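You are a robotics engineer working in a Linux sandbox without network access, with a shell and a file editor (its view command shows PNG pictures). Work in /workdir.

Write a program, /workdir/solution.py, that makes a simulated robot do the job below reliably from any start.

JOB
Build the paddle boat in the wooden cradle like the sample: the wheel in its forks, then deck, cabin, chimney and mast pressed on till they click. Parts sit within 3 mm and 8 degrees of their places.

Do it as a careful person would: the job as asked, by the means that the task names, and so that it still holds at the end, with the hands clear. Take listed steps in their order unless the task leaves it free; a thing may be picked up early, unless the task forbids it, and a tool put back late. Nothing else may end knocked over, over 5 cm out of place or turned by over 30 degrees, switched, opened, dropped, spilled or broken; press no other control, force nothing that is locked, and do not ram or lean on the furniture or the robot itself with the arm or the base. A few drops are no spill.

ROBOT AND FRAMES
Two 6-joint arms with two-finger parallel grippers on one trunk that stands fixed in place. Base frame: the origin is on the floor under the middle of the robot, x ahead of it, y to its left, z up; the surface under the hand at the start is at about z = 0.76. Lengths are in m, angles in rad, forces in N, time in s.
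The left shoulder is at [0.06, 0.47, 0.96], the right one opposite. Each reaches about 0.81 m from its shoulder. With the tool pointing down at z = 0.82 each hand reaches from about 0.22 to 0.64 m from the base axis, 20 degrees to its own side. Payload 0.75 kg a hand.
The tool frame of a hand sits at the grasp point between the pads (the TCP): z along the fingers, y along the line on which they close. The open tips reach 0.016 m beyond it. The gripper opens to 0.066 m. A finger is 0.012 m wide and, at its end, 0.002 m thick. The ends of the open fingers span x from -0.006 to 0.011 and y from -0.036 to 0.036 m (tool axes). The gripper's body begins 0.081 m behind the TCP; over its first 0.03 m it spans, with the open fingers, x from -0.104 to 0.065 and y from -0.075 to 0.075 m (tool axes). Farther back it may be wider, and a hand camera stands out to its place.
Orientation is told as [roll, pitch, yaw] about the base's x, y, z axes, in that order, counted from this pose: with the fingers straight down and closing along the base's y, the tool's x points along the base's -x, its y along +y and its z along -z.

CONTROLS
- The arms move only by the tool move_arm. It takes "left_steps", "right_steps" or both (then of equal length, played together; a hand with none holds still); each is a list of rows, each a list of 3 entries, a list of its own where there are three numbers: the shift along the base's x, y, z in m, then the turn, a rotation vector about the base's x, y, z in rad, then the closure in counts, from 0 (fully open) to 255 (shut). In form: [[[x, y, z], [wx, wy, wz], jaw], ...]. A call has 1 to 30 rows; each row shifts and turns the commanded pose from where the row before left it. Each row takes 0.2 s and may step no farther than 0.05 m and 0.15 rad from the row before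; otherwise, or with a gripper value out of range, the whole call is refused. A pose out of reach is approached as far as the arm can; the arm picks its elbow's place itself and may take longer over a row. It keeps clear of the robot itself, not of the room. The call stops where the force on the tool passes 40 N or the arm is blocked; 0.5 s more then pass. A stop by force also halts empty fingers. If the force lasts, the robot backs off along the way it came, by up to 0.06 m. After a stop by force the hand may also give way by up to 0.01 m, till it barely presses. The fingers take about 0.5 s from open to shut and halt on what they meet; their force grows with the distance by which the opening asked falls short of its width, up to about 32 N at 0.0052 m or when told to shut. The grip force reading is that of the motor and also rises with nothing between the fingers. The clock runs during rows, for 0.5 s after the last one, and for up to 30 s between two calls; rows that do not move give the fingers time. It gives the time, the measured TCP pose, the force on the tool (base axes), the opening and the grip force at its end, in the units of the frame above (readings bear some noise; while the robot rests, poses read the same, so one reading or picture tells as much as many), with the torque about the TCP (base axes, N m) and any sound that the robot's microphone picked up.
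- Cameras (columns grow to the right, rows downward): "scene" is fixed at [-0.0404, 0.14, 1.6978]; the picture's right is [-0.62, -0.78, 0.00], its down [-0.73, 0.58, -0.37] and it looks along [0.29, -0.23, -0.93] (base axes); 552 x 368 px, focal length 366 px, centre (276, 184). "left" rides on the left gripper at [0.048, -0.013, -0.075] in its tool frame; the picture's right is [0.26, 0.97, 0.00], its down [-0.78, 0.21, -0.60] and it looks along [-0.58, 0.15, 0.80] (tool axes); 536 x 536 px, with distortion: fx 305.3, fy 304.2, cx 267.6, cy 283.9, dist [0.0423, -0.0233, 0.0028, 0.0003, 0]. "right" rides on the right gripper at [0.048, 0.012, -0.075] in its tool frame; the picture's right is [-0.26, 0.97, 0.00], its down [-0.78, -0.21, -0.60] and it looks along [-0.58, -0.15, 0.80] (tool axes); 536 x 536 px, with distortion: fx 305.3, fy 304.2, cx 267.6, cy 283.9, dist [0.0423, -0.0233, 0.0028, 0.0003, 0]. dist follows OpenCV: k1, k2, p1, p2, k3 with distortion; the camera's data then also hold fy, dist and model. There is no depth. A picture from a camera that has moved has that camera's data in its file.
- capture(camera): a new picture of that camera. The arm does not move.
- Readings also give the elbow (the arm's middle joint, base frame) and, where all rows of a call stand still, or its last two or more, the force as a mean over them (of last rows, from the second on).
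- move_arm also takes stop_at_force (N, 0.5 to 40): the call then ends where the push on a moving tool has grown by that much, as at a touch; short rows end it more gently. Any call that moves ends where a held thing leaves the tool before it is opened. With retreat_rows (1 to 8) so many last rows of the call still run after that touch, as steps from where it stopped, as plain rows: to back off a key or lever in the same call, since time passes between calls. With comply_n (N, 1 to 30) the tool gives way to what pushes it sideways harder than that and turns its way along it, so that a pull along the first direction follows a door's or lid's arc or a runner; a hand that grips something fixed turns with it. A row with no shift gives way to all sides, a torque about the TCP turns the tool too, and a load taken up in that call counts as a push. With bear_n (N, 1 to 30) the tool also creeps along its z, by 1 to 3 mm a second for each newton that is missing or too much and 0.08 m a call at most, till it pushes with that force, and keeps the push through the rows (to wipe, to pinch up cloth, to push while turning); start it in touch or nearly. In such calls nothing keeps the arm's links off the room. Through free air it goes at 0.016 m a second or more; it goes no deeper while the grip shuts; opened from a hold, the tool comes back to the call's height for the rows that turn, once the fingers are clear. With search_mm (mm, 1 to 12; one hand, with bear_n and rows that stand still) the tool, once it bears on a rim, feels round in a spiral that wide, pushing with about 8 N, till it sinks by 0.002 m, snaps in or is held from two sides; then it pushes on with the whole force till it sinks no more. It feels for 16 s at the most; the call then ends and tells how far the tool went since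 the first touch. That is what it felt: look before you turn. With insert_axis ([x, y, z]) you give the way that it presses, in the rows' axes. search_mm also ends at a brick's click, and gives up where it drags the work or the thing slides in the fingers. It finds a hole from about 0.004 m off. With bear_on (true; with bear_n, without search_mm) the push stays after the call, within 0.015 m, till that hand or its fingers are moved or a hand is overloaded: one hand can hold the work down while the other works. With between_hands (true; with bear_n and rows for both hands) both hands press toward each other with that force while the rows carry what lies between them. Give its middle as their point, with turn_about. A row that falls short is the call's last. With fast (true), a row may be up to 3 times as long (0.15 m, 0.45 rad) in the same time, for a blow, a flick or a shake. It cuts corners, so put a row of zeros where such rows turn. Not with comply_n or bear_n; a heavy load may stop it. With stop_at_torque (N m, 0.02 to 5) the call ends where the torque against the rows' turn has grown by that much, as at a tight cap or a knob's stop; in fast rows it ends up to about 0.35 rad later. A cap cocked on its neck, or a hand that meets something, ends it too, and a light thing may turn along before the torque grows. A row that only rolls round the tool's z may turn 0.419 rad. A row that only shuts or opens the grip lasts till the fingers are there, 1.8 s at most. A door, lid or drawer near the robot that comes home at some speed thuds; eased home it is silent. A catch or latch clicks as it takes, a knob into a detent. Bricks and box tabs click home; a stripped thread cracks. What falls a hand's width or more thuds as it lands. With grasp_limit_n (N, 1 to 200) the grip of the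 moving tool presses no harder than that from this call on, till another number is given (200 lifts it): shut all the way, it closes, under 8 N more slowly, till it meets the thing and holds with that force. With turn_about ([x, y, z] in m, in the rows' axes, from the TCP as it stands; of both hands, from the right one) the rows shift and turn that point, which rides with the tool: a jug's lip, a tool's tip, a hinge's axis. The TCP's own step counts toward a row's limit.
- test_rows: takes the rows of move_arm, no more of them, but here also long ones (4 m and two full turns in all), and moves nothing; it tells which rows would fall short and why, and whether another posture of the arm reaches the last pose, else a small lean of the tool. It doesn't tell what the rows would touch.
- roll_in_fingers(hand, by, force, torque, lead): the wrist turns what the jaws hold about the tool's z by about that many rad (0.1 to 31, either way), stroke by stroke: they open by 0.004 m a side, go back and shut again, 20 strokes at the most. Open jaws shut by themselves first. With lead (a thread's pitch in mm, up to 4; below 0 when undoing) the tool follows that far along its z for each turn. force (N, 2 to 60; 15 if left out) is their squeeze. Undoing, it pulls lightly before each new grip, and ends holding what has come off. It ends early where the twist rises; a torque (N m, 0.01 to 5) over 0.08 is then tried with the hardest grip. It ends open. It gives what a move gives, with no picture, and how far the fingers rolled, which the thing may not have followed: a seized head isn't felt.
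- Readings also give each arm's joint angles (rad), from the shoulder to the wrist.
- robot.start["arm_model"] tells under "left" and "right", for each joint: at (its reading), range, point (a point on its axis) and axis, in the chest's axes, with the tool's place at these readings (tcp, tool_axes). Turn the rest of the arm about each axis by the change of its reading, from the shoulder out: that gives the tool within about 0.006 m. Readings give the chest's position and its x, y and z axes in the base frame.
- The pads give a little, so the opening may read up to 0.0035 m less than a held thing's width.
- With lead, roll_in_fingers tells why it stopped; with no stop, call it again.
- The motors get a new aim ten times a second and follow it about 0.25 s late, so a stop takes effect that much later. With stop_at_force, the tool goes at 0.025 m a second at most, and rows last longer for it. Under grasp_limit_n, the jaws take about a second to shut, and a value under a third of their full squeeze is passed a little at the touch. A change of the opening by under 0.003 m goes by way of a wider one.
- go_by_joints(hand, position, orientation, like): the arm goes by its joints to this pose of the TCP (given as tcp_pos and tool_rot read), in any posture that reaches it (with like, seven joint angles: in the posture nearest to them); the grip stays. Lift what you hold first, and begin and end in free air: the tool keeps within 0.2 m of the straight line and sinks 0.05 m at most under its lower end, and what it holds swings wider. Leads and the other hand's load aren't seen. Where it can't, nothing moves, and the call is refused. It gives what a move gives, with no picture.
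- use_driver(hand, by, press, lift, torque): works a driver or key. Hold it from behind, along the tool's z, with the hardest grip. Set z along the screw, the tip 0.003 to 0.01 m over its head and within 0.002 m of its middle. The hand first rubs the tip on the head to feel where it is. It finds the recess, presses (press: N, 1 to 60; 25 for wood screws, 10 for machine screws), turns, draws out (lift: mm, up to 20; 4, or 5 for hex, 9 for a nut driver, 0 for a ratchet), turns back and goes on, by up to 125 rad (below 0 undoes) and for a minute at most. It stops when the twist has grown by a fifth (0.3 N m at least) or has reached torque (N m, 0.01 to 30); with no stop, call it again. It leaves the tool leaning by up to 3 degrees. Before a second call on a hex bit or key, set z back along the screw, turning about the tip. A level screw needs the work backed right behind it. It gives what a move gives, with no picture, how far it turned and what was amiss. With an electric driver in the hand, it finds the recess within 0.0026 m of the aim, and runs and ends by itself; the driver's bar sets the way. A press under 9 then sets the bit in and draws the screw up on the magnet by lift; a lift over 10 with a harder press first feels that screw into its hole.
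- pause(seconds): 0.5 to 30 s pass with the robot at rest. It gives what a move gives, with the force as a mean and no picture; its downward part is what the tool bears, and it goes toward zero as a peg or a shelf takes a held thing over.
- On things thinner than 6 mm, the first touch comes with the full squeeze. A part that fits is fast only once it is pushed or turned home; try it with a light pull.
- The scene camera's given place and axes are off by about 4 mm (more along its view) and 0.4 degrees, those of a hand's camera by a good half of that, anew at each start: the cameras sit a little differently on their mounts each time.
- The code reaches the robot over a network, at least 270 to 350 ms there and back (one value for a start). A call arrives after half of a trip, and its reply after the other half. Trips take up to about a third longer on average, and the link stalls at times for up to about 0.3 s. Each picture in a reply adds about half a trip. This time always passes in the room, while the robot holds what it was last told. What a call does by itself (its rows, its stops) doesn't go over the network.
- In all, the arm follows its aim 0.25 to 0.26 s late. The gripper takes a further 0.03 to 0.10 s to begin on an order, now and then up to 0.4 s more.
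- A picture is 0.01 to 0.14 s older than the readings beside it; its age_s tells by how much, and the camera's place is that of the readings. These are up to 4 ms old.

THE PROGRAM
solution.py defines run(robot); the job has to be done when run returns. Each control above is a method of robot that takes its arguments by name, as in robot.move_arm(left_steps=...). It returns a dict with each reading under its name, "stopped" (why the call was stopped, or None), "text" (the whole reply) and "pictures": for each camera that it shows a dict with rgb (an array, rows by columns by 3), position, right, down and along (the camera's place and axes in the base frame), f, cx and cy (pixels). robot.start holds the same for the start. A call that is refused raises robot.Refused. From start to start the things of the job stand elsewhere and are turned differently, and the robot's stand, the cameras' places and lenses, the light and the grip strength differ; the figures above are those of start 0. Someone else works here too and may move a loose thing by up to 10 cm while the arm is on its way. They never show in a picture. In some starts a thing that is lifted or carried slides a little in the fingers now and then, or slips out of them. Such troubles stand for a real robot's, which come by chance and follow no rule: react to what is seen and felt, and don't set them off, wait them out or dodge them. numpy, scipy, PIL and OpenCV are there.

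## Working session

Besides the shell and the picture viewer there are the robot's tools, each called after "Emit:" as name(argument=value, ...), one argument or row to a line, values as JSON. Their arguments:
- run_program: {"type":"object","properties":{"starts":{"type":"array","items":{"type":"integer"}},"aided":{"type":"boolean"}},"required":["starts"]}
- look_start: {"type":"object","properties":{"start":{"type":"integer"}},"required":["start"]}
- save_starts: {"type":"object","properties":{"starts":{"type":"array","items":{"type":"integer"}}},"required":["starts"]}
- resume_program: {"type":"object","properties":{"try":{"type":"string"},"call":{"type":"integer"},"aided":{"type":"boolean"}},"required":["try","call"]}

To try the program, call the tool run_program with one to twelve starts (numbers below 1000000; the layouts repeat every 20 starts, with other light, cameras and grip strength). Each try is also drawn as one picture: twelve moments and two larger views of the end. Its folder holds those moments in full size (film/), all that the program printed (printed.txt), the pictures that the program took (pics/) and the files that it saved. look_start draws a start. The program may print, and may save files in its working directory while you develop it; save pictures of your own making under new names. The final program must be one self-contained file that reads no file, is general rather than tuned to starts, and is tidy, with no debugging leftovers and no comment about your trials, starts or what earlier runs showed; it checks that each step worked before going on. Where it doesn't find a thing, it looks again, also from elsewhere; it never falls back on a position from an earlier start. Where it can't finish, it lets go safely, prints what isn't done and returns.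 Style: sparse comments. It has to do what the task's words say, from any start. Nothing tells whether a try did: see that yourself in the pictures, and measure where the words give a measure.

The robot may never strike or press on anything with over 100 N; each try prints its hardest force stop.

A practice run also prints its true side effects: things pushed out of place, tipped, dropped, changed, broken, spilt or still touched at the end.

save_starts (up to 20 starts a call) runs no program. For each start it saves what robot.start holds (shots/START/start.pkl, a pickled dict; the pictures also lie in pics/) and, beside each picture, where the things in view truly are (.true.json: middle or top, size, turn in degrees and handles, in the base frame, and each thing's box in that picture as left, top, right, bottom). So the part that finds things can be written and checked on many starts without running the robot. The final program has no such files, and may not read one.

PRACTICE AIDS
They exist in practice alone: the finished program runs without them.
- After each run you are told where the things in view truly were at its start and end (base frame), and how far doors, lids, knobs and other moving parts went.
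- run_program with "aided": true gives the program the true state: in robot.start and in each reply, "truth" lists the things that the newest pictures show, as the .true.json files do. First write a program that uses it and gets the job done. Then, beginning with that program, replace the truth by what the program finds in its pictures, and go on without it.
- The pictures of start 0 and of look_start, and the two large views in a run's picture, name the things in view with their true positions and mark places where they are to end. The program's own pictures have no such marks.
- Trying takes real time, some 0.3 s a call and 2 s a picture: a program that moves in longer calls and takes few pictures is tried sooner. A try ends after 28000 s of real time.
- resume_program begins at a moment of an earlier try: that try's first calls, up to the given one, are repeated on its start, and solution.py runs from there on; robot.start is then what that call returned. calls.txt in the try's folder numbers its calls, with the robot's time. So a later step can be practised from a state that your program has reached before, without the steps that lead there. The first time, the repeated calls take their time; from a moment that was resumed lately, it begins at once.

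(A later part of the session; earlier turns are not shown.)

```bash
cd /workdir && wc -l src/*.py && cat src/g_job.py | sed -n 1,420p
```

```text
   319 src/a_geom.py
   241 src/b_parts.py
   335 src/c_view.py
   311 src/d_arm.py
   548 src/e_world.py
   289 src/f_plan.py
   648 src/g_job.py
  2691 total


# ---------------------------------------------------------------- the job

# How far above its place a part begins to go in and is safely in, and how finely it is aimed (mm, tilt and turn).
ENTRY = {"hull": 8.0, "wheel": 22.0, "deck": 6.0, "cabin": 4.6, "chimney": 5.5, "mast": 5.5}
INSIDE = {"hull": 4.0, "wheel": 4.0, "deck": 5.6, "cabin": 3.1, "chimney": 4.0, "mast": 4.0}
FINENESS = {"hull": (1.0, 1.5, 0.8), "wheel": (0.6, 2.0, 1.5), "deck": (0.6, 1.2, 0.6), "cabin": (0.5, 1.8, 1.5),
            "chimney": (0.4, 2.0, 6.0), "mast": (0.35, 1.8, 2.5)}
# Where shut fingertips press a part home, in its own frame.
TOPS = {"deck": [(x, 0, 0) for x in (-10, 33, 38, 64)] + [(42, 16, 0), (42, -16, 0), (-24, 19, 0), (-24, -19, 0)],
        "cabin": [(0, 0, 29.5)], "chimney": [(0, 0, 38.3)], "mast": [(0, 0, 60.4)]}
FORCES = (4, 8, 12, 17, 23)
MOST_FORCE = {"deck": 23, "cabin": 23, "chimney": 17, "mast": 12}
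MOST_SKEW = 6 * DEG
OVERVIEW = [(350, 300), (350, 80), (350, -280), (350, -80)]
MOST_STEPS, MOST_TROUBLES = 80, 20


def fineness(mm, tilt, turn):
    return firmness((mm, mm, 0.1), (tilt, tilt, turn))


class Job:
    def __init__(self, robot):
        self.link = Link(robot)
        self.arms = [Arm(self.link, side) for side in ("left", "right")]
        self.world = World(self.link, self.arms)
        self.surveyed, self.pressed, self.skew = False, None, 0.0

    # -------- finding things

    def sweep(self, points):
        """Pictures from above these points of the table."""
        world, views = self.world, []
        for arm in self.arms:
            for point in points:
                if world.nearest_arm(np.r_[point, TABLE]) is arm:
                    views += world.views_of(arm, np.r_[point, TABLE], 310, 1)
        return views

    def survey(self):
        world, pictures = self.world, self.link.robot.start["pictures"]
        first = [arm.view(pictures[arm.side]) for arm in self.arms]
        for arm, view in zip(self.arms, first):
            arm.fit_mount([view])
        scene = world.scene()
        for thing in world.things[:3]:
            world.locate_roughly(thing, [scene])
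        views = self.sweep(OVERVIEW)
        for arm, view in zip(self.arms, first):
            arm.fit_mount([view] + [v for v in views if v.arm is arm])
        for thing in world.things[:3]:
            if thing.pose is None:
                world.locate_roughly(thing, [v.arm.place_view(v) for v in views])
        if world.cradle.pose is None:
            raise Trouble("the cradle is nowhere to be seen")
        for arm in self.arms[::-1]:
            close = world.views_of(arm, world.cradle.middle(), 200, 5, spread=True)
            if not world.calibrate(arm, close):
                raise Trouble("the cradle cannot be measured")
            views += close[:2]
        views = [world.place_scene(scene)] + [v.arm.place_view(v) for v in views]
        for thing in (world.sample, world.rack):
            world.locate_roughly(thing, views[:1])
        for thing in world.parts:
            world.locate_roughly(thing, views)
        world.note_table(views[:5])
        self.surveyed = True

    def take_stock(self):
        """Looks for all the loose parts again, since they may have been moved."""
        world = self.world
        views = self.sweep(OVERVIEW) + [world.scene()]
        for part in world.parts:
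            if not part.in_place:
                world.locate_roughly(part, views)

    def inspect(self, part):
        """Looks closely at where the part is thought to be. Tells whether it is there."""
        world, middle = self.world, part.middle()
        views = world.views_of(world.nearest_arm(middle), middle, 135 + 0.8 * part.shape.radius, 2, [part])
        if not views or not world.identify(part, views):
            return False
        for other in world.placed([part]):
            if other.stay is None and not other.in_place and other is not world.sample:
                if distance(other.shape, other.pose, part.shape, part.pose) < 30:
                    world.identify(other, [v.arm.place_view(v) for v in views], 30)
        return True

    def find(self, part):
        world = self.world
        if part.pose is not None and self.inspect(part):
            return
        grid = list(itertools.product((280, 480), range(-330, 450, 150)))
        for look in (lambda: [world.scene()], lambda: self.sweep(grid)):
            dbg("  seeking", part.name)
            part.pose, part.stay = None, None
            for T in world.likely_poses(part, look())[:3] + [world.home(part)]:
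                part.pose = T
                if self.inspect(part):
                    return
        part.pose = None
        raise Trouble(f"the {part.name} is nowhere to be seen")

    def confirm(self, arm, part):
        """The pose of a part that the hand is coming to."""
        before = part.pose
        T = self.world.refit(part, arm.view())
        if T is None or not self.world.alike(part, T, before, 5, 10):
            part.stay = None
            raise Trouble(f"the {part.name} is not where it was")
        return T

    def check_grip(self, arm, views=None):
        views = views or [arm.view()]
        if not self.world.measure_grip(arm, views):
            raise Trouble(f"the {arm.held.name} is not in the fingers as it was")
        return views[0]

    # -------- taking and leaving

    @staticmethod
    def missed(part, way, why):
        part.note_try(way.grip.pose, way.pose)
        part.misses += 1
        return Trouble(why)

    def close_on(self, way, part, T, held, pressing=False):
        """Grips a part that is at T; held is the hand's planned pose in the part's frame."""
        arm = way.arm
        arm.set_jaw(0, relax=pressing)
        if abs(arm.width - way.grip.width) > way.grip.leeway:
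            raise self.missed(part, way, f"the fingers missed the {part.name}")
        grip = inv(arm.hand()) @ T
        arm.held = part
        arm.grip = arm.taken = shift(y=-(grip @ held)[1, 3]) @ grip

    def grasp(self, part, way):
        world, arm, firm = self.world, way.arm, fineness(0.9, 2.0, 2.0)
        world.park(world.other(arm))
        world.travel(arm, way.hand @ shift(z=-BACK), way.opening)
        held = inv(part.pose) @ way.hand
        H = self.confirm(arm, part) @ held
        arm.line(H @ shift(z=-28))
        T = self.confirm(arm, part)
        H = T @ held
        arm.line(shift(z=9) @ H)
        arm.poise(H, ORIGIN, firm, 9)
        poised, slack = arm.q, 0.9 if part in (world.deck, world.mast) else 1.6
        for attempt in range(6):
            arm.creep(arm.trim(H, ORIGIN, firm, [1])[0], [1], poised)
            if abs(gap(arm.hand(), H)[2]) < slack + 0.15 * attempt or arm.borne > 8:
                break
        dbg("  at grip", attempt, mmdeg(gap(arm.hand(), H)))
        if gap(arm.hand(), H)[2] > 6:
            raise self.missed(part, way, f"something keeps the fingers from the {part.name}")
        self.close_on(way, part, T, held, attempt > 1 or arm.borne > 8)
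        part.pose, part.stay = None, None

    def pick(self, part, way):
        self.grasp(part, way)
        part.note_pick()
        way.arm.line(shift(z=35) @ way.arm.hand())
        self.check_grip(way.arm)

    def let_go(self, arm, opening):
        part, T = arm.held, arm.hand() @ arm.grip
        part.pose, arm.held = T, None
        width = arm.width
        arm.set_jaw(opening, relax=True)
        if arm.width < opening - 2.5:
            dbg("  fingers blocked at", arm.width)
            arm.set_jaw((arm.width + width) / 2 + 0.3)
        arm.back_off(BACK)

    def goal(self, arm, T, way):
        """The hand's pose that puts the part at T as it now sits in the fingers."""
        H = T @ way.twin @ inv(arm.grip)
        if arm.held.round or (arm.held is self.world.mast and not way.final):
            axis = T[:3, 2]
            spin = rot(axis * (rotvec(way.hand[:3, :3] @ H[:3, :3].T) @ axis))
            H = pose(spin, T[:3, 3] - spin @ T[:3, 3]) @ H
        return H

    def lay_down(self, arm, way, measure=True):
        firm = fineness(3, 1.0, 4)
        self.world.travel(arm, shift(z=25) @ self.goal(arm, way.pose, way))
        if measure:
            self.check_grip(arm)
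        H = self.goal(arm, way.pose, way)
        arm.line(shift(z=9) @ H)
        arm.poise(H, ORIGIN, firm, 9)
        arm.lower([arm.trim(shift(z=z) @ H, ORIGIN, firm, [1])[0] for z in (5, 2, 0, -1.5)])
        self.let_go(arm, way.opening)

    def hand_over(self, giver, way, planned):
        world, part, taker = self.world, giver.held, way.arm
        planner = Planner(world, part)
        meeting = planner.meeting(Way(giver, planner.grip_as_held(giver), np.eye(4), np.eye(4), 0), way)
        due, twin = meeting[1:] if meeting else planned
        held = twin @ way.grip.pose
        world.travel(giver, due @ inv(giver.grip))
        own_view = self.check_grip(giver)
        T = giver.hand() @ giver.grip
        world.travel(taker, T @ held @ shift(z=-BACK), way.grip.opening)
        for back in (24, 0):
            others = [(hand_shape(round(giver.width)), giver.hand())]
            view = taker.view()
            firm = firmness(2.5, (1.5, 4, 1.5)) + depth_kept(view, giver.hand())
            fit = world.seek_held([view], part, giver.hand(), T, firm, others)
            dbg("  other hand sees", mmdeg(gap(fit.pose, T)), fit.share, fit.count)
            if fit.share < 0.5 or fit.count < 14:
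                raise Trouble(f"the {part.name} is not seen in the other hand")
            T = fit.pose
            hand = giver.hand(own_view.q)
            depth = world.fit_held([own_view], part, hand, T, firmness(2.5, 1) + depth_kept(own_view, hand), ())
            if depth.share > 0.6:
                ray = unit(part.middle(T) - view.pose[:3, 3])
                T = shift(*(ray * (ray @ (part.middle(depth.pose) - part.middle(T))))) @ T
            dbg("  depth", depth.share, np.round((T - fit.pose)[:3, 3], 1))
            if not world.alike(part, T, due, 25, 30):
                giver.grip = giver.taken = inv(giver.hand()) @ T
                raise Trouble(f"the {part.name} has shifted in the fingers")
            taker.line(T @ held @ shift(z=-back), 8)
        dbg("  taker at", mmdeg(gap(taker.hand(), T @ held)))
        self.close_on(way, part, T, held)
        giver.held = None
        giver.set_jaw(giver.width + 14)
        giver.back_off(BACK)
        world.park(giver)
        self.check_grip(taker)

    def come_down(self, arm, part, H, firm):
        """Sets shut fingertips on a part, at H."""
        self.world.park(self.world.other(arm))
        self.world.travel(arm, shift(z=30) @ H, 0)
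        if part.in_place:
            before = part.pose
            self.world.base(arm.view())
            H = part.pose @ inv(before) @ H
        arm.poise(H, ORIGIN, firm, 10)
        arm.lower([arm.trim(shift(z=z) @ H, ORIGIN, firm, [1])[0] for z in (6, 3, 1, -1)])
        dbg("  fingertips on", part.name, np.round(gap(arm.hand(), H)[:3], 1), arm.borne)

    def drag(self, part, arm, H, step):
        """Draws a part that cannot be gripped where it lies a little way into the open."""
        part.misses = 0
        self.come_down(arm, part, H, fineness(0.8, 3, 6))
        part.note_try(inv(part.pose) @ H, part.pose)
        part.pose, part.stay = shift(*step / 2) @ part.pose, None
        arm.wipe(step, 3)
        arm.line(shift(z=35) @ arm.hand(), 8)
        self.find(part)

    # -------- fitting

    def look_past(self, arm, H):
        """Measures the boat from beside the place, where a long part in the hand does not hide it."""
        world, sides = self.world, []
        for side in (62, -62):
            poses = (shift(*(z * UP + side * world.cradle.pose[:3, 1])) @ H for z in (40, 55, 70, 90))
            sides += itertools.islice((B for B in poses if arm.solve(B) is not None
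                                       and world.gaps(arm, B, arm.width)[0] > 13), 1)
        for B in sorted(sides, key=lambda B: arm.strain(arm.solve(B)) + B[2, 3] / 30):
            world.travel(arm, B)
            if world.base(self.check_grip(arm)) is not None:
                return
        if sides:
            raise Trouble("the place for the part is not as it was")

    def post_watcher(self, arm):
        """Brings the other hand to where it sees the held part's place from the side, if it can get there."""
        world, other = self.world, self.world.other(arm)
        for height, leans in ((12, (-60, -45, 45, 60)), (32, (-60, -45, -30, 30, 45, 60))):
            H = world.viewpoint(other, apply(world.home(arm.held), height * UP), 205, [arm.hand()], leans=leans)
            if H is not None:
                world.travel(other, H, 66)
                return other
            dbg("  no watcher")
        return None

    def sight(self, arm, watcher, must_see=False):
        """Measures the held part in the fingers, and gives its place as the hand finds it."""
        world, part = self.world, arm.held
        side = watcher and watcher.view()
        seen = side and world.base(side)
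        views = [arm.view()]
        base = world.base(views[0])
        if must_see and base is None and seen is None:
            raise Trouble("the boat is not where it was")
        home = world.home(part) if base is None else base @ part.home
        if seen is not None:
            side.pose = home @ inv(seen @ part.home) @ side.pose
            side.blind |= grown(side.paint(hand_shape(round(arm.width)).solids, arm.hand()), 2)
            views.append(side)
        self.check_grip(arm, views)
        return home

    def line_up(self, arm, way, lead, watched):
        """Brings the held part to rest over its place, off by the lead. Gives the hand's pose at home,
        the point that goes in and the hand that looks on."""
        world, part = self.world, arm.held
        entry, firm, long = ENTRY[part.name], fineness(*FINENESS[part.name]), part.name in ("hull", "deck")
        if long:
            self.look_past(arm, self.goal(arm, world.home(part), way))
        world.travel(arm, shift(z=entry + 16) @ self.goal(arm, world.home(part), way))
        watcher = self.post_watcher(arm) if watched else None
        for look in range(5):
            H = self.goal(arm, self.sight(arm, watcher, not (look or long)), way)
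            point = apply(arm.grip, (0, 0, -entry * (part in (world.chimney, world.mast))))
            over = shift(*(lead + entry * UP)) @ H
            miss = arm.trim(over, point, firm, [1])[1]
            dbg("  look", miss)
            if look and miss < 1.3 + 0.1 * look:
                break
            arm.poise(over, point, firm, 8)
        return H, point, watcher

    def insert(self, arm, H, point, lead):
        """Lowers the held part into its place and presses it till it clicks.
        Tells whether it is home, and how far aside it came down."""
        world, part, link = self.world, arm.held, self.link
        entry, firm = ENTRY[part.name], fineness(*FINENESS[part.name])
        pegged = part in (world.cabin, world.chimney, world.mast)
        sounds, aimed = link.snaps + link.pops, shift(*lead) @ H
        path = [arm.trim(shift(z=entry + z) @ aimed, point, firm, [1])[0] for z in (4, 1, -1.5)]
        heights = np.linspace(entry - 3, -1, 2 + int(entry / 4))
        arm.lower(path + [arm.trim(shift(z=z) @ aimed, point, firm, [1, 3, 4, 5])[0] for z in heights])
        touch, aside = arm.q, (apply(arm.hand(), point) - apply(H, point)) * (1, 1, 0)
        for force in FORCES:
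            high = (apply(arm.hand(), point) - apply(H, point))[2]
            dbg("  down", np.round(apply(arm.hand(), point) - apply(H, point), 1), link.reading[arm.side + "_force"], force)
            if link.snaps + link.pops > sounds or (part.name not in TOPS and high < 2):
                return True, aside
            if force > 17 or high > 12 or (force > 8 and (high > INSIDE[part.name] or not pegged)):
                break
            if high > INSIDE[part.name]:
                touch = arm.steered(shift(z=high) @ H, point)
            arm.push(touch, point, force)
        return False, aside

    def is_in(self, arm, watcher):
        """Looks whether the held part is so far in its place that it can be let go."""
        world, part = self.world, arm.held
        if part.name != "hull":
            world.settle_boat()
        home = self.sight(arm, watcher)
        T = arm.hand() @ arm.grip
        dbg("  seen", mmdeg(gap(T, home)))
        high = (T - home)[2, 3]
        return high < INSIDE[part.name] and world.alike(part, shift(z=-high) @ T, home, 3, 8)

    def withdraw(self, arm):
        """Lifts the held part off its place. If it clicks at the last moment, it is set down again."""
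        H, snaps = arm.hand(), self.link.snaps
        arm.line(shift(z=20) @ H, 6)
        if self.link.snaps > snaps:
            arm.line(shift(z=-4) @ H, 4)
        return self.link.snaps == snaps

    def fit_on(self, arm):
        world, part, lead = self.world, arm.held, ORIGIN
        for attempt in range(7 if part is world.mast else 4):
            way = Planner(world, part).way_as_held(arm, [world.home(part)], True)
            if way is None:
                raise Trouble(f"the {part.name} cannot be fitted as it sits in the fingers")
            H, point, watcher = self.line_up(arm, way, lead, attempt > 0 or part in (world.chimney, world.mast))
            snaps = self.link.snaps
            try:
                home, aside = self.insert(arm, H, point, lead)
                home = home or self.is_in(arm, watcher)
                world.park(world.other(arm))
                # While the hand bears on it, a part may still find its way and click.
                home = home or self.link.snaps > snaps or not self.withdraw(arm)
            finally:
                part.clicked = part.name in TOPS and self.link.snaps > snaps
            if home:
                self.let_go(arm, way.opening)
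                return self.check_fit(arm, part)
            lead = np.clip(lead - 0.5 * aside, -2, 2)
        raise Trouble(f"the {part.name} does not go in")

    def look_over(self, count):
        """Trued views of the boat."""
        world, middle = self.world, self.world.boat.middle()
        return [world.trued(v) for v in world.views_of(world.nearest_arm(middle), middle, 190, count, world.parts)]

    def check_seat(self, views):
        """Makes sure that the boat sits in the cradle, with more views if it seems not to."""
        world = self.world
        if not (world.seated(views) or world.seated(self.look_over(3))):
            world.boat.in_place, world.boat.stay = False, None
            raise Trouble("the boat does not sit in the cradle")

    def check_fit(self, arm, part):
        """Looks whether the part that was just let go sits in its place."""
        world, left_at = self.world, part.pose
        views = [arm.view()] + world.views_of(arm, part.middle(), 150 + part.shape.radius / 2, 1, world.parts,
                                              before=[arm.hand()])
        views = [world.trued(view) for view in views]
        if part.clicked:
            part.in_place = True
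            world.grow_boat(world.boat.pose)
            self.check_seat(views)
        fit = world.fit_fitted(views, part, [(world.home(part), FITTED), (left_at, firmness(2, 4))])
        dbg(" ", part.name, "sits", mmdeg(gap(inv(world.home(part)) @ fit.pose, np.eye(4))), fit.share, "snaps", self.link.snaps, "pops", self.link.pops)
        part.pose, part.stay = fit.pose, None
        if not self.take_as_fitted(part, fit.share > 0.5):
            raise Trouble(f"the {part.name} does not sit in its place")

    def take_as_fitted(self, part, seen=True):
        """Makes a part one with the boat if it is seen in its place; it may still want a press."""
        world, home = self.world, self.world.home(part)
        lowered = shift(z=-np.clip((part.pose - home)[2, 3], 0, 2.5 * (part.name in TOPS))) @ part.pose
        if part is world.mast:
            self.skew = heading(inv(home) @ part.pose)
            lowered = lowered @ pose(rot_z(-self.skew))
        fitted = part.in_place = seen and world.alike(part, lowered, home, *((5, 12) if part.clicked else (2.8, 6)))
        if fitted or part.name != "hull":
```

```bash
cd /workdir && sed -n 420,650p src/g_job.py
```

```text
        if fitted or part.name != "hull":
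            world.grow_boat(part.pose if part.name == "hull" else world.boat.pose)
        return fitted

    def turn_mast(self):
        """Turns the mast in its hole towards aft. The pole slips in the fingers, so the hand goes by the flag."""
        world, mast, before = self.world, self.world.mast, self.skew
        T = mast.pose @ pose(rot_z(before))
        way = Planner(world, mast).way_to_turn(T, -np.clip(before, -1, 1) - np.sign(before) * 20 * DEG)
        if way is None:
            raise Trouble("neither hand can turn the mast")
        arm, skew, mast.in_place = way.arm, before, False
        world.grow_boat(world.boat.pose)
        world.begin_stay(mast, T, firmness(0.5, (0.5, 0.5, 5)))
        self.grasp(mast, way)
        for _ in range(10):
            view = arm.view()
            base = world.base(view)
            home = world.home(mast) if base is None else base @ mast.home
            fit = world.fit_fitted([view], mast, [(home, FITTED)])
            last, skew = skew, heading(inv(home) @ fit.pose)
            H = home @ pose(rot_z(-np.clip(skew, -0.5, 0.5))) @ inv(home) @ arm.hand()
            dbg("  turn", skew / DEG, fit.share, fit.count, mmdeg(gap(fit.pose, home)), self.link.reading[arm.side + "_force"])
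            unsure = fit.share < 0.5 or abs(skew - last) > 55 * DEG
            if unsure or abs(skew) < 2.5 * DEG or Planner.effort(arm, H, 0.03) is None:
                break
            arm.line(H)
        self.let_go(arm, way.opening)
        self.check_fit(arm, mast)
        if abs(self.skew) > max(MOST_SKEW, abs(before) - 3 * DEG):
            raise Trouble("the mast's flag does not point aft")

    def thumb(self, part):
        """Presses on a part that is in its place with shut fingertips, till it clicks."""
        world, ways = self.world, []
        for top, turn, lean in itertools.product(TOPS[part.name], range(0, 360, 30), (0, 12, -12, 25, -25)):
            H = part.pose @ pose(attitude(turn * DEG, lean * DEG), top)
            room = min(world.room(hand_shape(0), shift(z=z) @ H, [part, world.hull]) for z in (0, 20))
            for arm in self.arms if room > 3 else ():
                effort = Planner.effort(arm, H)
                if effort is not None:
                    swung = [arm.hand(arm.solve(H) - (0, a, 0, 0, 0, 0)) for a in (0.03, 0.06)]
                    least = min([room] + [world.room(hand_shape(0), T, [part, world.hull]) for T in swung])
                    ways.append((effort + (lean / 15) ** 2 + 9 * max(0, 1 - least / 8) + abs(top[0] - 8) / 20, arm, H))
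        if not ways:
            return print(f"neither hand can press on the {part.name}")
        _, arm, H = min(ways, key=lambda way: way[0])
        snaps = self.link.snaps
        self.come_down(arm, part, H, fineness(0.6 if part is world.mast else 1.2, 2.5, 5))
        touch, most = arm.q, max(MOST_FORCE[part.name], 0 if part.clicked else 17)
        for force in FORCES:
            if self.link.snaps == snaps and force <= most:
                arm.push(touch, ORIGIN, force)
                dbg("  thumb", force, np.round(gap(arm.hand(), H)[:3], 1), arm.borne)
        part.clicked |= self.link.snaps > snaps
        arm.line(shift(z=35) @ arm.hand(), 8)
        world.settle_boat()

    def latch(self, thoroughly=False):
        """Presses on the fitted parts till as many clicks hold as there are parts that click."""
        link, parts = self.link, [p for p in self.world.parts[::-1] if p.in_place and p.name in TOPS]
        for _ in range(3):
            if not thoroughly and self.pressed == (len(parts), link.pops):
                return
            pops = link.pops
            for part in sorted(parts, key=lambda p: p.clicked):
                if thoroughly or link.snaps - link.pops < len(parts):
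                    self.thumb(part)
            self.pressed, thoroughly = (len(parts), pops), False

    def review(self):
        """Looks the boat over; a part that is gone from it is loose again."""
        world, views = self.world, self.look_over(2)
        if not views:
            return
        self.check_seat(views)
        covered = world.deck.in_place or world.on_cradle(world.deck)
        for part in [p for p in world.parts[1 + covered:] if p.in_place]:
            fit = Fit(views, part.shape, part.pose, firmness(1, 1.5), (4, 3, 2), world.in_front(part))
            if part is world.mast:
                turned = world.fit_fitted(views, part, [(part.pose, FITTED)])
                if turned.share > max(fit.share + 0.08, 0.6):
                    self.skew = heading(inv(part.pose) @ turned.pose)
                dbg("  flag", heading(inv(part.pose) @ turned.pose) / DEG, turned.share)
            dbg("  review", part.name, fit.share, fit.expected)
            if fit.expected > 30 and fit.share < 0.35:
                part.in_place = part.clicked = False
                world.grow_boat(world.boat.pose)
                raise Trouble(f"the {part.name} has left its place")

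    # -------- the whole

    def carry_out(self, part, aside=False):
        planner = Planner(self.world, part)
        plan = planner.plan(aside)
        if plan is None or part.misses >= 3 or (plan.end is None and trunk_gap(part.shape, part.pose) < 40):
            stroke = planner.drag()
            if stroke:
                return self.drag(part, *stroke)
        if plan is None:
            raise Trouble(f"neither hand can get at the {part.name}")
        dbg(part.name, plan.pick.arm.side, plan.end and plan.end.arm.side, plan.end and plan.end.final, round(plan.cost, 1))
        if plan.end is None and not part.misses:
            part.dead_ends.append(part.pose)
        self.pick(part, plan.pick)
        if plan.meeting:
            self.hand_over(plan.pick.arm, plan.end, plan.meeting)
        end = plan.end or Planner(self.world, part).way_down(plan.pick.arm)
        if end.final:
            self.fit_on(end.arm)
        else:
            self.lay_down(end.arm, end)

    def reseat(self):
        """Puts the boat, which is out of its place, back into the cradle."""
        world = self.world
        try:
            self.find(world.boat)
        except Trouble:
            if world.boat.pose is None:
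                world.shed()
            raise
        if not self.take_as_fitted(world.boat):
            self.carry_out(world.boat)
        if not world.adrift:
            self.review()

    def step(self):
        """Does the next thing that is to be done. Tells whether there was one."""
        world = self.world
        if not self.surveyed:
            self.survey()
        if not world.adrift:
            self.latch()
        loose = [world.boat] * world.adrift + [part for part in world.parts if not part.in_place]
        for part in loose[1:]:
            if part.pose is not None and distance(part.shape, part.pose, BERTH, world.cradle.pose) < 22:
                if part.stay is None:
                    self.find(part)
                if world.on_cradle(part) or Planner(world, part).boxed_in():
                    if world.adrift or not world.deck.in_place or not self.take_as_fitted(part):
                        self.carry_out(part, aside=True)
                    return True
        if world.adrift:
            self.reseat()
        elif loose:
            self.find(loose[0])
            if not self.take_as_fitted(loose[0]):
                self.carry_out(loose[0])
        elif abs(self.skew) > MOST_SKEW:
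            self.turn_mast()
        else:
            # Sounds that come together are heard as one, so after a pop the count of clicks is not sure.
            self.latch(thoroughly=self.link.pops > 0)
            self.review()
            return abs(self.skew) > MOST_SKEW
        return True

    def put_away(self, arm):
        """Lays the held part on the table, or failing that on whatever is below it."""
        world = self.world
        try:
            world.park(world.other(arm))
            self.lay_down(arm, Planner(world, arm.held).way_down(arm), measure=False)
        except Trouble as why:
            print(why)
            if arm.held:
                H = arm.hand()
                while min(world.gaps(arm, H, arm.width)) > 3 and arm.solve(shift(z=-2) @ H) is not None:
                    H = shift(z=-2) @ H
                arm.line(H)
                self.let_go(arm, min(arm.width + 12, 66))

    def free_hands(self):
        """Puts down what is still held, and lifts the hands clear."""
        for arm in self.arms:
            part = arm.held
            if part and arm.width < 2:
                T = arm.hand() @ arm.grip
                part.pose, arm.held = shift(z=TABLE + 15 - part.middle(T)[2]) @ T, None
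            elif part and part.clicked:
                self.let_go(arm, min(arm.width + 18, 66))
            if not arm.held and arm.jaw == 255:
                arm.set_jaw(min(arm.width + 14, 66))
            if min(self.world.gaps(arm, arm.hand(), arm.width)) < 22:
                arm.back_off(40)
        for arm in self.arms:
            if arm.held:
                self.put_away(arm)

    def recover(self, troubles):
        self.free_hands()
        if self.world.boat and not self.world.adrift:
            self.review()
        if self.surveyed and troubles % 3 == 0:
            self.take_stock()

    def build(self):
        world, troubles, tidy, done = self.world, 0, True, False
        for _ in range(MOST_STEPS):
            try:
                if not tidy:
                    self.recover(troubles)
                tidy = True
                done = not self.step()
            except (Trouble, np.linalg.LinAlgError, cv2.error) as why:
                print(why)
                troubles, tidy = troubles + 1, False
            if done or troubles > MOST_TROUBLES:
                break
        try:
            self.free_hands()
            for arm in self.arms:
                world.park(arm)
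        except Trouble as why:
            print(why)
        missing = [part.name for part in world.parts if not part.in_place]
        if missing:
            print("Not fitted: " + ", ".join(missing))
        elif not done:
            print("All parts are on, but the boat does not sit in the cradle as the sample shows.")
        elif self.link.snaps - self.link.pops < len(TOPS):
            print("All parts sit in their places, but not all of them were heard to click.")
        else:
            print("The boat is built.")


def run(robot):
    Job(robot).build()
```

View /workdir/runs/060_start7008/film.png

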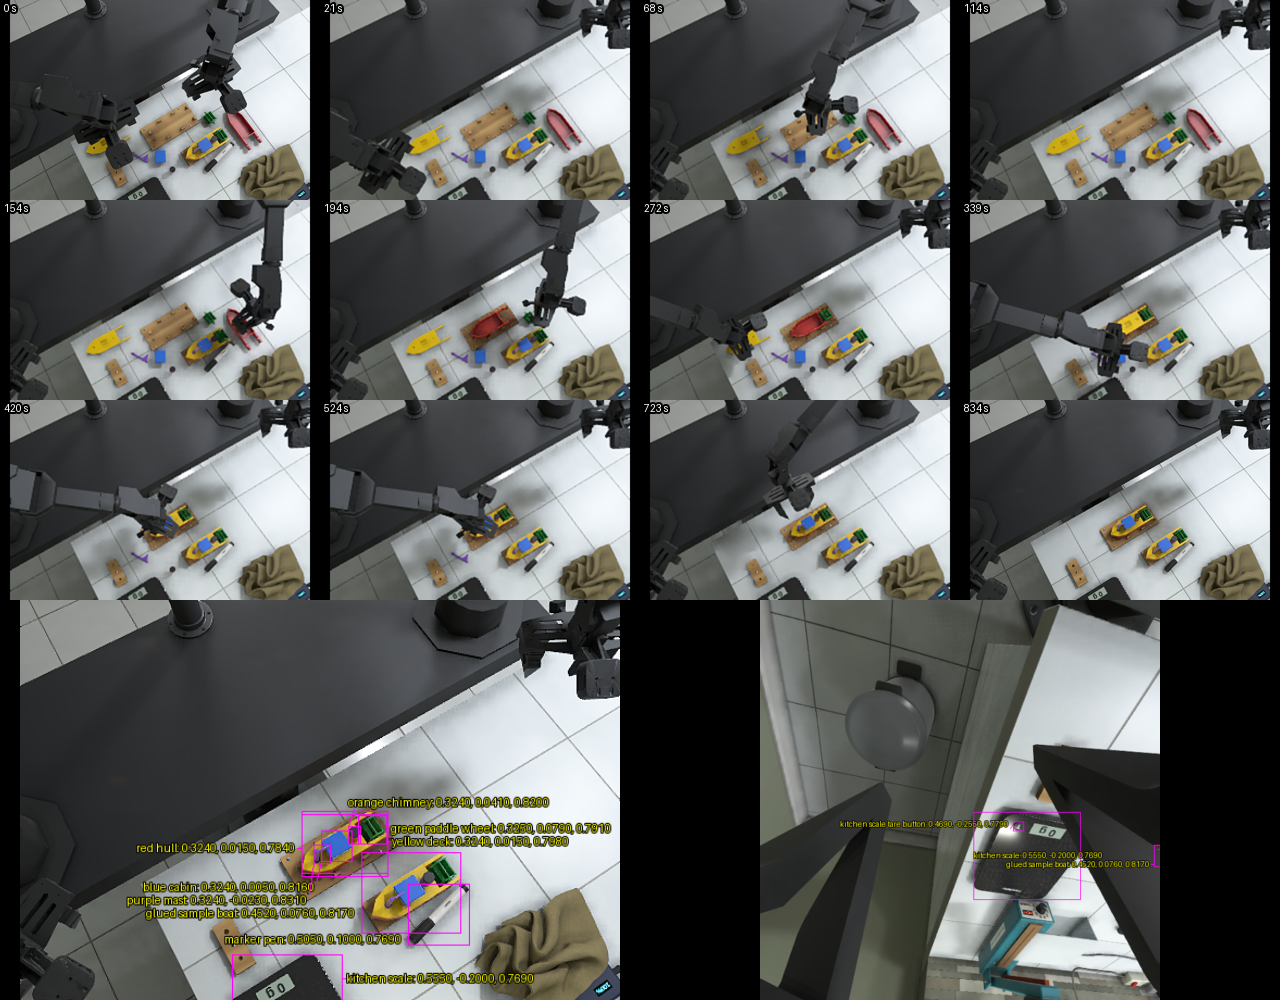

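```bash
cd /workdir && cat src/d_arm.py
```

```text
# ---------------------------------------------------------------- the arms

JOINTS = [0, 1, 3, 4, 5, 6]
DOWNWARD = np.diag([-1.0, 1.0, -1.0])
TIPS = shift(3.2, 0, 16.3)
# A joint comes to rest short of its command by its play, and gives way to the arm's weight.
PLAY = np.array([0.0027, 0.0185, 0.0075, 0.0023, 0.0032, 0.003])
SAG = np.array([0.0, 0.0225, 0.009, 0.14, 0.035, 0.0])
STIFFNESS = np.array([500.0, 500, 500, 100, 100, 100])
RUN_UP = np.array([0.008, 0.025, 0.015, 0.01, 0.01, 0.012])
DRIFT = np.array([0.0, 0.0, 0.0, 0.0, -0.0027, 0.0])
LIFT = np.array([0.0, -1.0, 0.0, 0.0, 1.0, 0.0])
# The robot's own trunk: the slab that the arms stand on, and their feet.
TRUNK = Shape([box(-200, 184, -650, 650, 700, 837, BLACK)]
              + [cylinder(90, 837, 1000, BLACK).moved(shift(60, y)) for y in (470, -470)], step=50)


class Trouble(Exception):
    """A step did not work; the job goes on from what is then seen."""


class Link:
    """The robot, with its latest readings."""

    def __init__(self, robot):
        self.robot, self.reading = robot, robot.start
        self.snaps = self.pops = 0

    def call(self, control, **arguments):
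        try:
            self.reading = getattr(self.robot, control)(**arguments)
        except self.robot.Refused as why:
            raise Trouble(f"the robot refused a move: {why}")
        heard = str(self.reading.get("heard"))
        self.snaps += heard.count("snap") + heard.count("click")
        self.pops += heard.count("pop")
        dbg(self.reading.get("heard") and "  heard " + heard, self.reading["stopped"])
        return self.reading

    def picture(self, camera):
        return self.robot.capture(camera=camera)["pictures"][camera]


def jaw_counts(width):
    return int(np.clip(round(255 * (1 - width / 66)), 0, 255))


def trunk_gap(shape, T):
    return float(TRUNK.depth(apply(T, shape.spots)).min())


def attitude(yaw, lean=0.0):
    """The hand's turn: pointing down, leant away from its camera, then turned about the vertical."""
    return rot_z(yaw) @ rot_y(-lean) @ DOWNWARD


class Arm:
    def __init__(self, link, side):
        self.link, self.side = link, side
        start = link.robot.start
        model = start["arm_model"][side]
        chest = pose(np.array(start["chest axes"]).T, 1000 * np.array(start["chest position"]))
        self.at = np.array(model["at"])[JOINTS]
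        self.limits = np.array(model["range"])[JOINTS] + [0.12, -0.12]
        self.limits[2, 0], self.limits[4, 0] = 0.3, 0.3
        self.points = apply(chest, 1000 * np.array(model["point"])[JOINTS])
        self.axes = unit(np.array(model["axis"])[JOINTS] @ chest[:3, :3].T)
        u, _, vt = np.linalg.svd(np.array(model["tool_axes"]).T)
        self.tcp = chest @ pose(u @ vt, 1000 * np.array(model["tcp"]))
        self.shoulder = self.points[1]
        self.wrist = apply(inv(self.tcp), self.points[4])
        self.offsets, self.tool = np.zeros(6), TIPS
        self.sign = np.sign(self.shoulder[1])
        self.camera = inv(self.tcp_read()) @ View(start["pictures"][side]).pose
        self.mount, self.known = inv(TIPS) @ self.camera, None
        self.aim, self.jaw = self.q, 0
        self.held = self.grip = self.taken = None

    def tcp_read(self):
        turn, place = (self.link.reading[self.side + key] for key in ("_tool_rot", "_tcp_pos"))
        return pose(Rotation.from_euler("xyz", turn).as_matrix() @ DOWNWARD, 1000 * np.array(place))

    def angles_at(self, T):
        """The joint angles as a reading of the TCP tells them, which is finer than their own reading."""
        q = np.array(self.link.reading[self.side + "_joint angles"])[JOINTS]
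        for _ in range(2):
            here, axes, points = self.chain(q)
            q = q + np.linalg.solve(np.c_[np.cross(axes, here[:3, 3] - points), axes].T, gap(T, here))
        return q

    @property
    def q(self):
        if self.known is None or self.known[0] is not self.link.reading:
            self.known = self.link.reading, self.angles_at(self.tcp_read())
        return self.known[1].copy()

    @property
    def width(self):
        return 1000 * self.link.reading[self.side + "_gripper_width"]

    @property
    def borne(self):
        """The upward push on the hand."""
        return self.link.reading[self.side + "_force"][2]

    def chain(self, q):
        """The TCP's pose and the joints' axes and places at these angles."""
        R, p = np.eye(3), np.zeros(3)
        axes, points = np.zeros((6, 3)), np.zeros((6, 3))
        for k in range(6):
            axes[k], points[k] = R @ self.axes[k], R @ self.points[k] + p
            R = R @ rot(self.axes[k] * (q[k] - self.at[k]))
            p = points[k] - R @ self.points[k]
        return pose(R, p) @ self.tcp, axes, points

    def hand(self, q=None):
        """Where the fingertips truly are at these readings."""
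        return self.chain((self.q if q is None else q) + self.offsets)[0] @ self.tool

    def jacobian(self, q, point):
        _, axes, points = self.chain(q + self.offsets)
        return np.c_[np.cross(axes, point - points), axes].T

    def solve(self, H):
        """The readings at which the hand is at H, with the elbow up, or None."""
        T = H @ inv(self.tool)
        a, d = self.axes, np.zeros(6)
        upper, fore = self.points[2] - self.shoulder, self.points[4] - self.points[2]
        goal = apply(T, self.wrist) - self.shoulder
        bend = (goal @ goal - upper @ upper - fore @ fore) / (2 * norm(upper) * norm(fore))
        if abs(bend) > 1:
            return None
        d[0] = turn_about(a[0], upper + fore, goal)
        d[2] = np.arccos(bend) - turn_about(a[2], upper, fore)
        R1, R3 = rot(a[0] * d[0]), rot(a[2] * d[2])
        d[1] = turn_about(a[1], upper + R3 @ fore, R1.T @ goal)
        M = (R1 @ rot(a[1] * d[1]) @ R3).T @ T[:3, :3] @ self.tcp[:3, :3].T
        d[4] = np.arccos(np.clip(a[3] @ M @ a[5], -1, 1)) - turn_about(a[4], a[3], a[5])
        R5 = rot(a[4] * d[4])
        d[3] = turn_about(a[3], R5 @ a[5], M @ a[5])
        d[5] = turn_about(a[5], a[4], (rot(a[3] * d[3]) @ R5).T @ M @ a[4])
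        q = wrap(self.at + d - self.offsets)
        return q if self.allows(q) else None

    def allows(self, q, margin=0.0):
        return bool(((q > self.limits[:, 0] + margin) & (q < self.limits[:, 1] - margin)).all())

    def is_held_back(self, shape, H):
        """Whether the robot, which goes by its readings, would keep the hand from H to clear its trunk."""
        return trunk_gap(shape, self.chain(self.reach(H))[0] @ TIPS) < -2

    def strain(self, q):
        """How awkward a posture is."""
        return float((max(0, 1.35 - q[2]) / 0.35) ** 2 + (max(0, 0.7 - q[4]) / 0.35) ** 2
                     + (max(0, q[4] - 1.9) / 0.2) ** 2 + (q[3] / 2.2) ** 2 + (q[5] / 2.7) ** 6)

    def sag(self, q):
        T, axes, points = self.chain(q)
        masses = ((points[2], 2, 0.9), (points[4], 4, 0.9), (apply(T, (0, 0, -110)), 6, 1.0))
        return SAG * [sum(m * cross(p - points[k], UP) @ axes[k] for p, last, m in masses if k < last) / 1000
                      for k in range(6)]

    def send(self, aims, **options):
        """Plays commanded joint angles, a row or more for each."""
        rows, last = [], self.chain(self.aim)[0]
        for a, b in zip([self.aim] + aims, aims):
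            step = gap(self.chain(b)[0], last)
            n = int(max(norm(step[:3]) / 46, norm(step[3:]) / 0.138)) + 1
            for k in range(1, n + 1):
                T = self.chain(a + (b - a) * k / n)[0]
                step, last = gap(T, last), T
                rows.append([(step[:3] / 1000).tolist(), step[3:].tolist(), self.jaw])
        for k in range(0, len(rows), 30):
            reply = self.link.call("move_arm", **{self.side + "_steps": rows[k:k + 30]}, **options)
            if reply["stopped"]:
                self.aim = self.q
                raise Trouble("the arm was stopped: " + reply["stopped"])
        self.aim = aims[-1]

    def follow(self, path, trust=1.0, drift=0.0):
        """Moves through these readings, leading each joint by its play. Learns from where the joints end."""
        last, aims, way = self.q, [], np.zeros(6)
        for q in path:
            way = np.clip(way + (q - last) / 0.0006, -1, 1)
            aims.append(q + self.sag(q) + PLAY * way - drift)
            last = q
        self.send(aims + aims[-1:])
        lead = self.aim - self.q - self.sag(self.q)
        likely = np.where(np.abs(way) == 1, PLAY * way, np.clip(lead, -PLAY, PLAY))
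        self.aim = self.aim + trust * (likely - lead)

    def lower(self, path):
        """Goes down through these readings, to end in touch."""
        self.follow(path, 0, DRIFT)

    def eased(self, a, b, speed):
        """Readings from a to b along which the hand starts and ends gently; speed in mm a row."""
        steps = [gap(self.hand(a + (b - a) * (k + 1) / 4), self.hand(a + (b - a) * k / 4)) for k in range(4)]
        n = int(1.25 * 4 * max(max(norm(s[:3]) / speed, norm(s[3:]) / 0.135) for s in steps)) + 1
        t = np.arange(1, n + 1) / n
        return [a + (b - a) * s for s in 0.5 * t + 0.5 * (3 * t * t - 2 * t ** 3)]

    def line(self, H, speed=12.0, trust=1.0):
        """Moves the hand straight to H."""
        here = self.hand()
        step = gap(H, here)
        n = int(max(norm(step[:3]) / speed, norm(step[3:]) / 0.1)) + 1
        self.follow([self.reach(nudged(here, step * k / n)) for k in range(1, n + 1)], trust)

    def back_off(self, by, speed=10.0):
        """Draws the hand back along its fingers, or as nearly so as the arm can."""
        here = self.hand()
        inward = unit(self.shoulder - here[:3, 3]) * (1, 1, 0)
        ways = [unit(way + k * inward) for k in (0, 0.3, 1) for way in (-here[:3, 2], UP)]
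        ends = [shift(*(by * way)) @ here for way in ways]
        self.line(next((H for H in ends if self.solve(H) is not None), ends[0]), speed)

    def creep(self, goal, joints, rest=None):
        """Brings some joints to the goal with a run-up, since they stick over short steps; the others keep to rest."""
        q = self.q
        moving = np.isin(np.arange(6), joints)
        goal = np.where(moving, goal, q)
        way = np.where((goal >= q) | np.isin(np.arange(6), (1, 2)), 1, -1)
        start = goal - way * np.maximum(RUN_UP, way * (goal - q)) * moving
        path = [start] * 2 * bool(norm(start - q) > 1e-9) + [start + (goal - start) * s for s in (0.4, 0.75, 1)]
        self.follow(path, 0.6, 0.0 if rest is None else (q - rest) * ~moving)

    def trim(self, H, point, firm, joints):
        """The readings that bring the hand nearest to H by these joints alone, and the miss that is left."""
        q, P = self.q, shift(*point)
        for _ in range(2):
            here = self.hand(q) @ P
            J, r = self.jacobian(q, here[:3, 3])[:, joints], gap(H @ P, here)
            d = np.linalg.solve(J.T @ firm @ J, J.T @ firm @ r)
            q[joints] += d
        r = r - J @ d
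        return q, float(np.sqrt(r @ firm @ r))

    def poise(self, H, point, firm, above):
        """Brings the hand to rest above H, so that the shoulder alone lowers it to there, as finely as firm says."""
        P = shift(*point)
        off = gap(H @ P, self.hand() @ P)
        if norm(off[:2]) > 7 or norm(off[3:]) > 4 * DEG:
            self.line(shift(z=max(-off[2], above + 5)) @ H, 6)
        for attempt in range(9):
            if self.trim(H, point, firm, [1])[1] < 1 + 0.1 * attempt:
                return
            q, left = self.trim(H, point, firm, [1, 3, 4, 5])
            high = gap(self.hand(np.where(np.arange(6) == 1, self.q, q)) @ P, H @ P)[2]
            if left < 0.75 + 0.05 * attempt and high > 0.6 * above:
                self.creep(q, [k for k in (3, 4, 5) if abs(q[k] - self.q[k]) > 0.0008])
            else:
                q = self.reach(H)
                q[1] += above / self.jacobian(q, H[:3, 3])[2, 1]
                self.creep(q, range(6))

    def reach(self, H):
        q = self.solve(H)
        if q is None:
            raise Trouble("the place is out of reach")
        return q

    def push(self, q, point, force):
        """Makes a point of the hand, which was in touch at the readings q, bear down with about this force."""
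        torque = -force * self.jacobian(q, apply(self.hand(q), point))[2] / 1000
        self.send([q + self.sag(q) + torque / STIFFNESS + PLAY * np.clip(torque / STIFFNESS / PLAY, -1, 1)] * 3)

    def steered(self, H, point):
        """The readings to aim at so that the wrist slides a point, which is in touch, to its place at H."""
        q = self.trim(H, point, firmness((0.3, 0.3, 2), 2), [3, 4, 5])[0]
        return q + PLAY * np.clip((q - self.q) / 0.002, -1, 1)

    def wipe(self, step, force):
        """Moves by the step while bearing down."""
        rows = [[(s * step / 1000).tolist(), [0, 0, 0], self.jaw] for s in [0] * 3 + [1 / 8] * 8]
        self.link.call("move_arm", **{self.side + "_steps": rows}, bear_n=force)
        self.aim = self.q + self.sag(self.q)

    def set_jaw(self, width, relax=False):
        self.jaw, q = jaw_counts(width), self.q
        self.send([q + self.sag(q) if relax else self.aim] * 5)

    def view(self, picture=None):
        view = View(picture or self.link.picture(self.side))
        view.arm, view.q, view.opening = self, self.angles_at(view.pose @ inv(self.camera)), self.width
        return self.place_view(view)

    def place_view(self, view):
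        view.pose = self.hand(view.q) @ self.mount
        view.blind = grown(view.paint(finger_solids(view.opening), self.hand(view.q)), 2)
        return view

    def fit_mount(self, views):
        """Finds the camera's place on the hand from the outline of the fingers."""
        mount, firm = self.mount, firmness(2.5, 0.15)
        for reaches in ((25, 18, 12), (8, 5, 3, 2)):
            info, pull = np.zeros((6, 6)), np.zeros(6)
            for view in views:
                bare = copy.copy(view)
                bare.pose, bare.blind = mount, np.zeros_like(view.blind)
                camera = pose(None, mount[:3, 3])
                fingers = joined([(Shape(finger_solids(view.opening)), inv(camera))], 1.5)
                fit = Fit([bare], fingers, camera, firm, reaches)
                if fit.share > 0.4:
                    info += fit.info
                    pull += fit.info @ gap(fit.pose, camera)
            d = np.linalg.solve(info + firm, pull)
            mount = nudged(mount, -d)
        self.mount = mount
```

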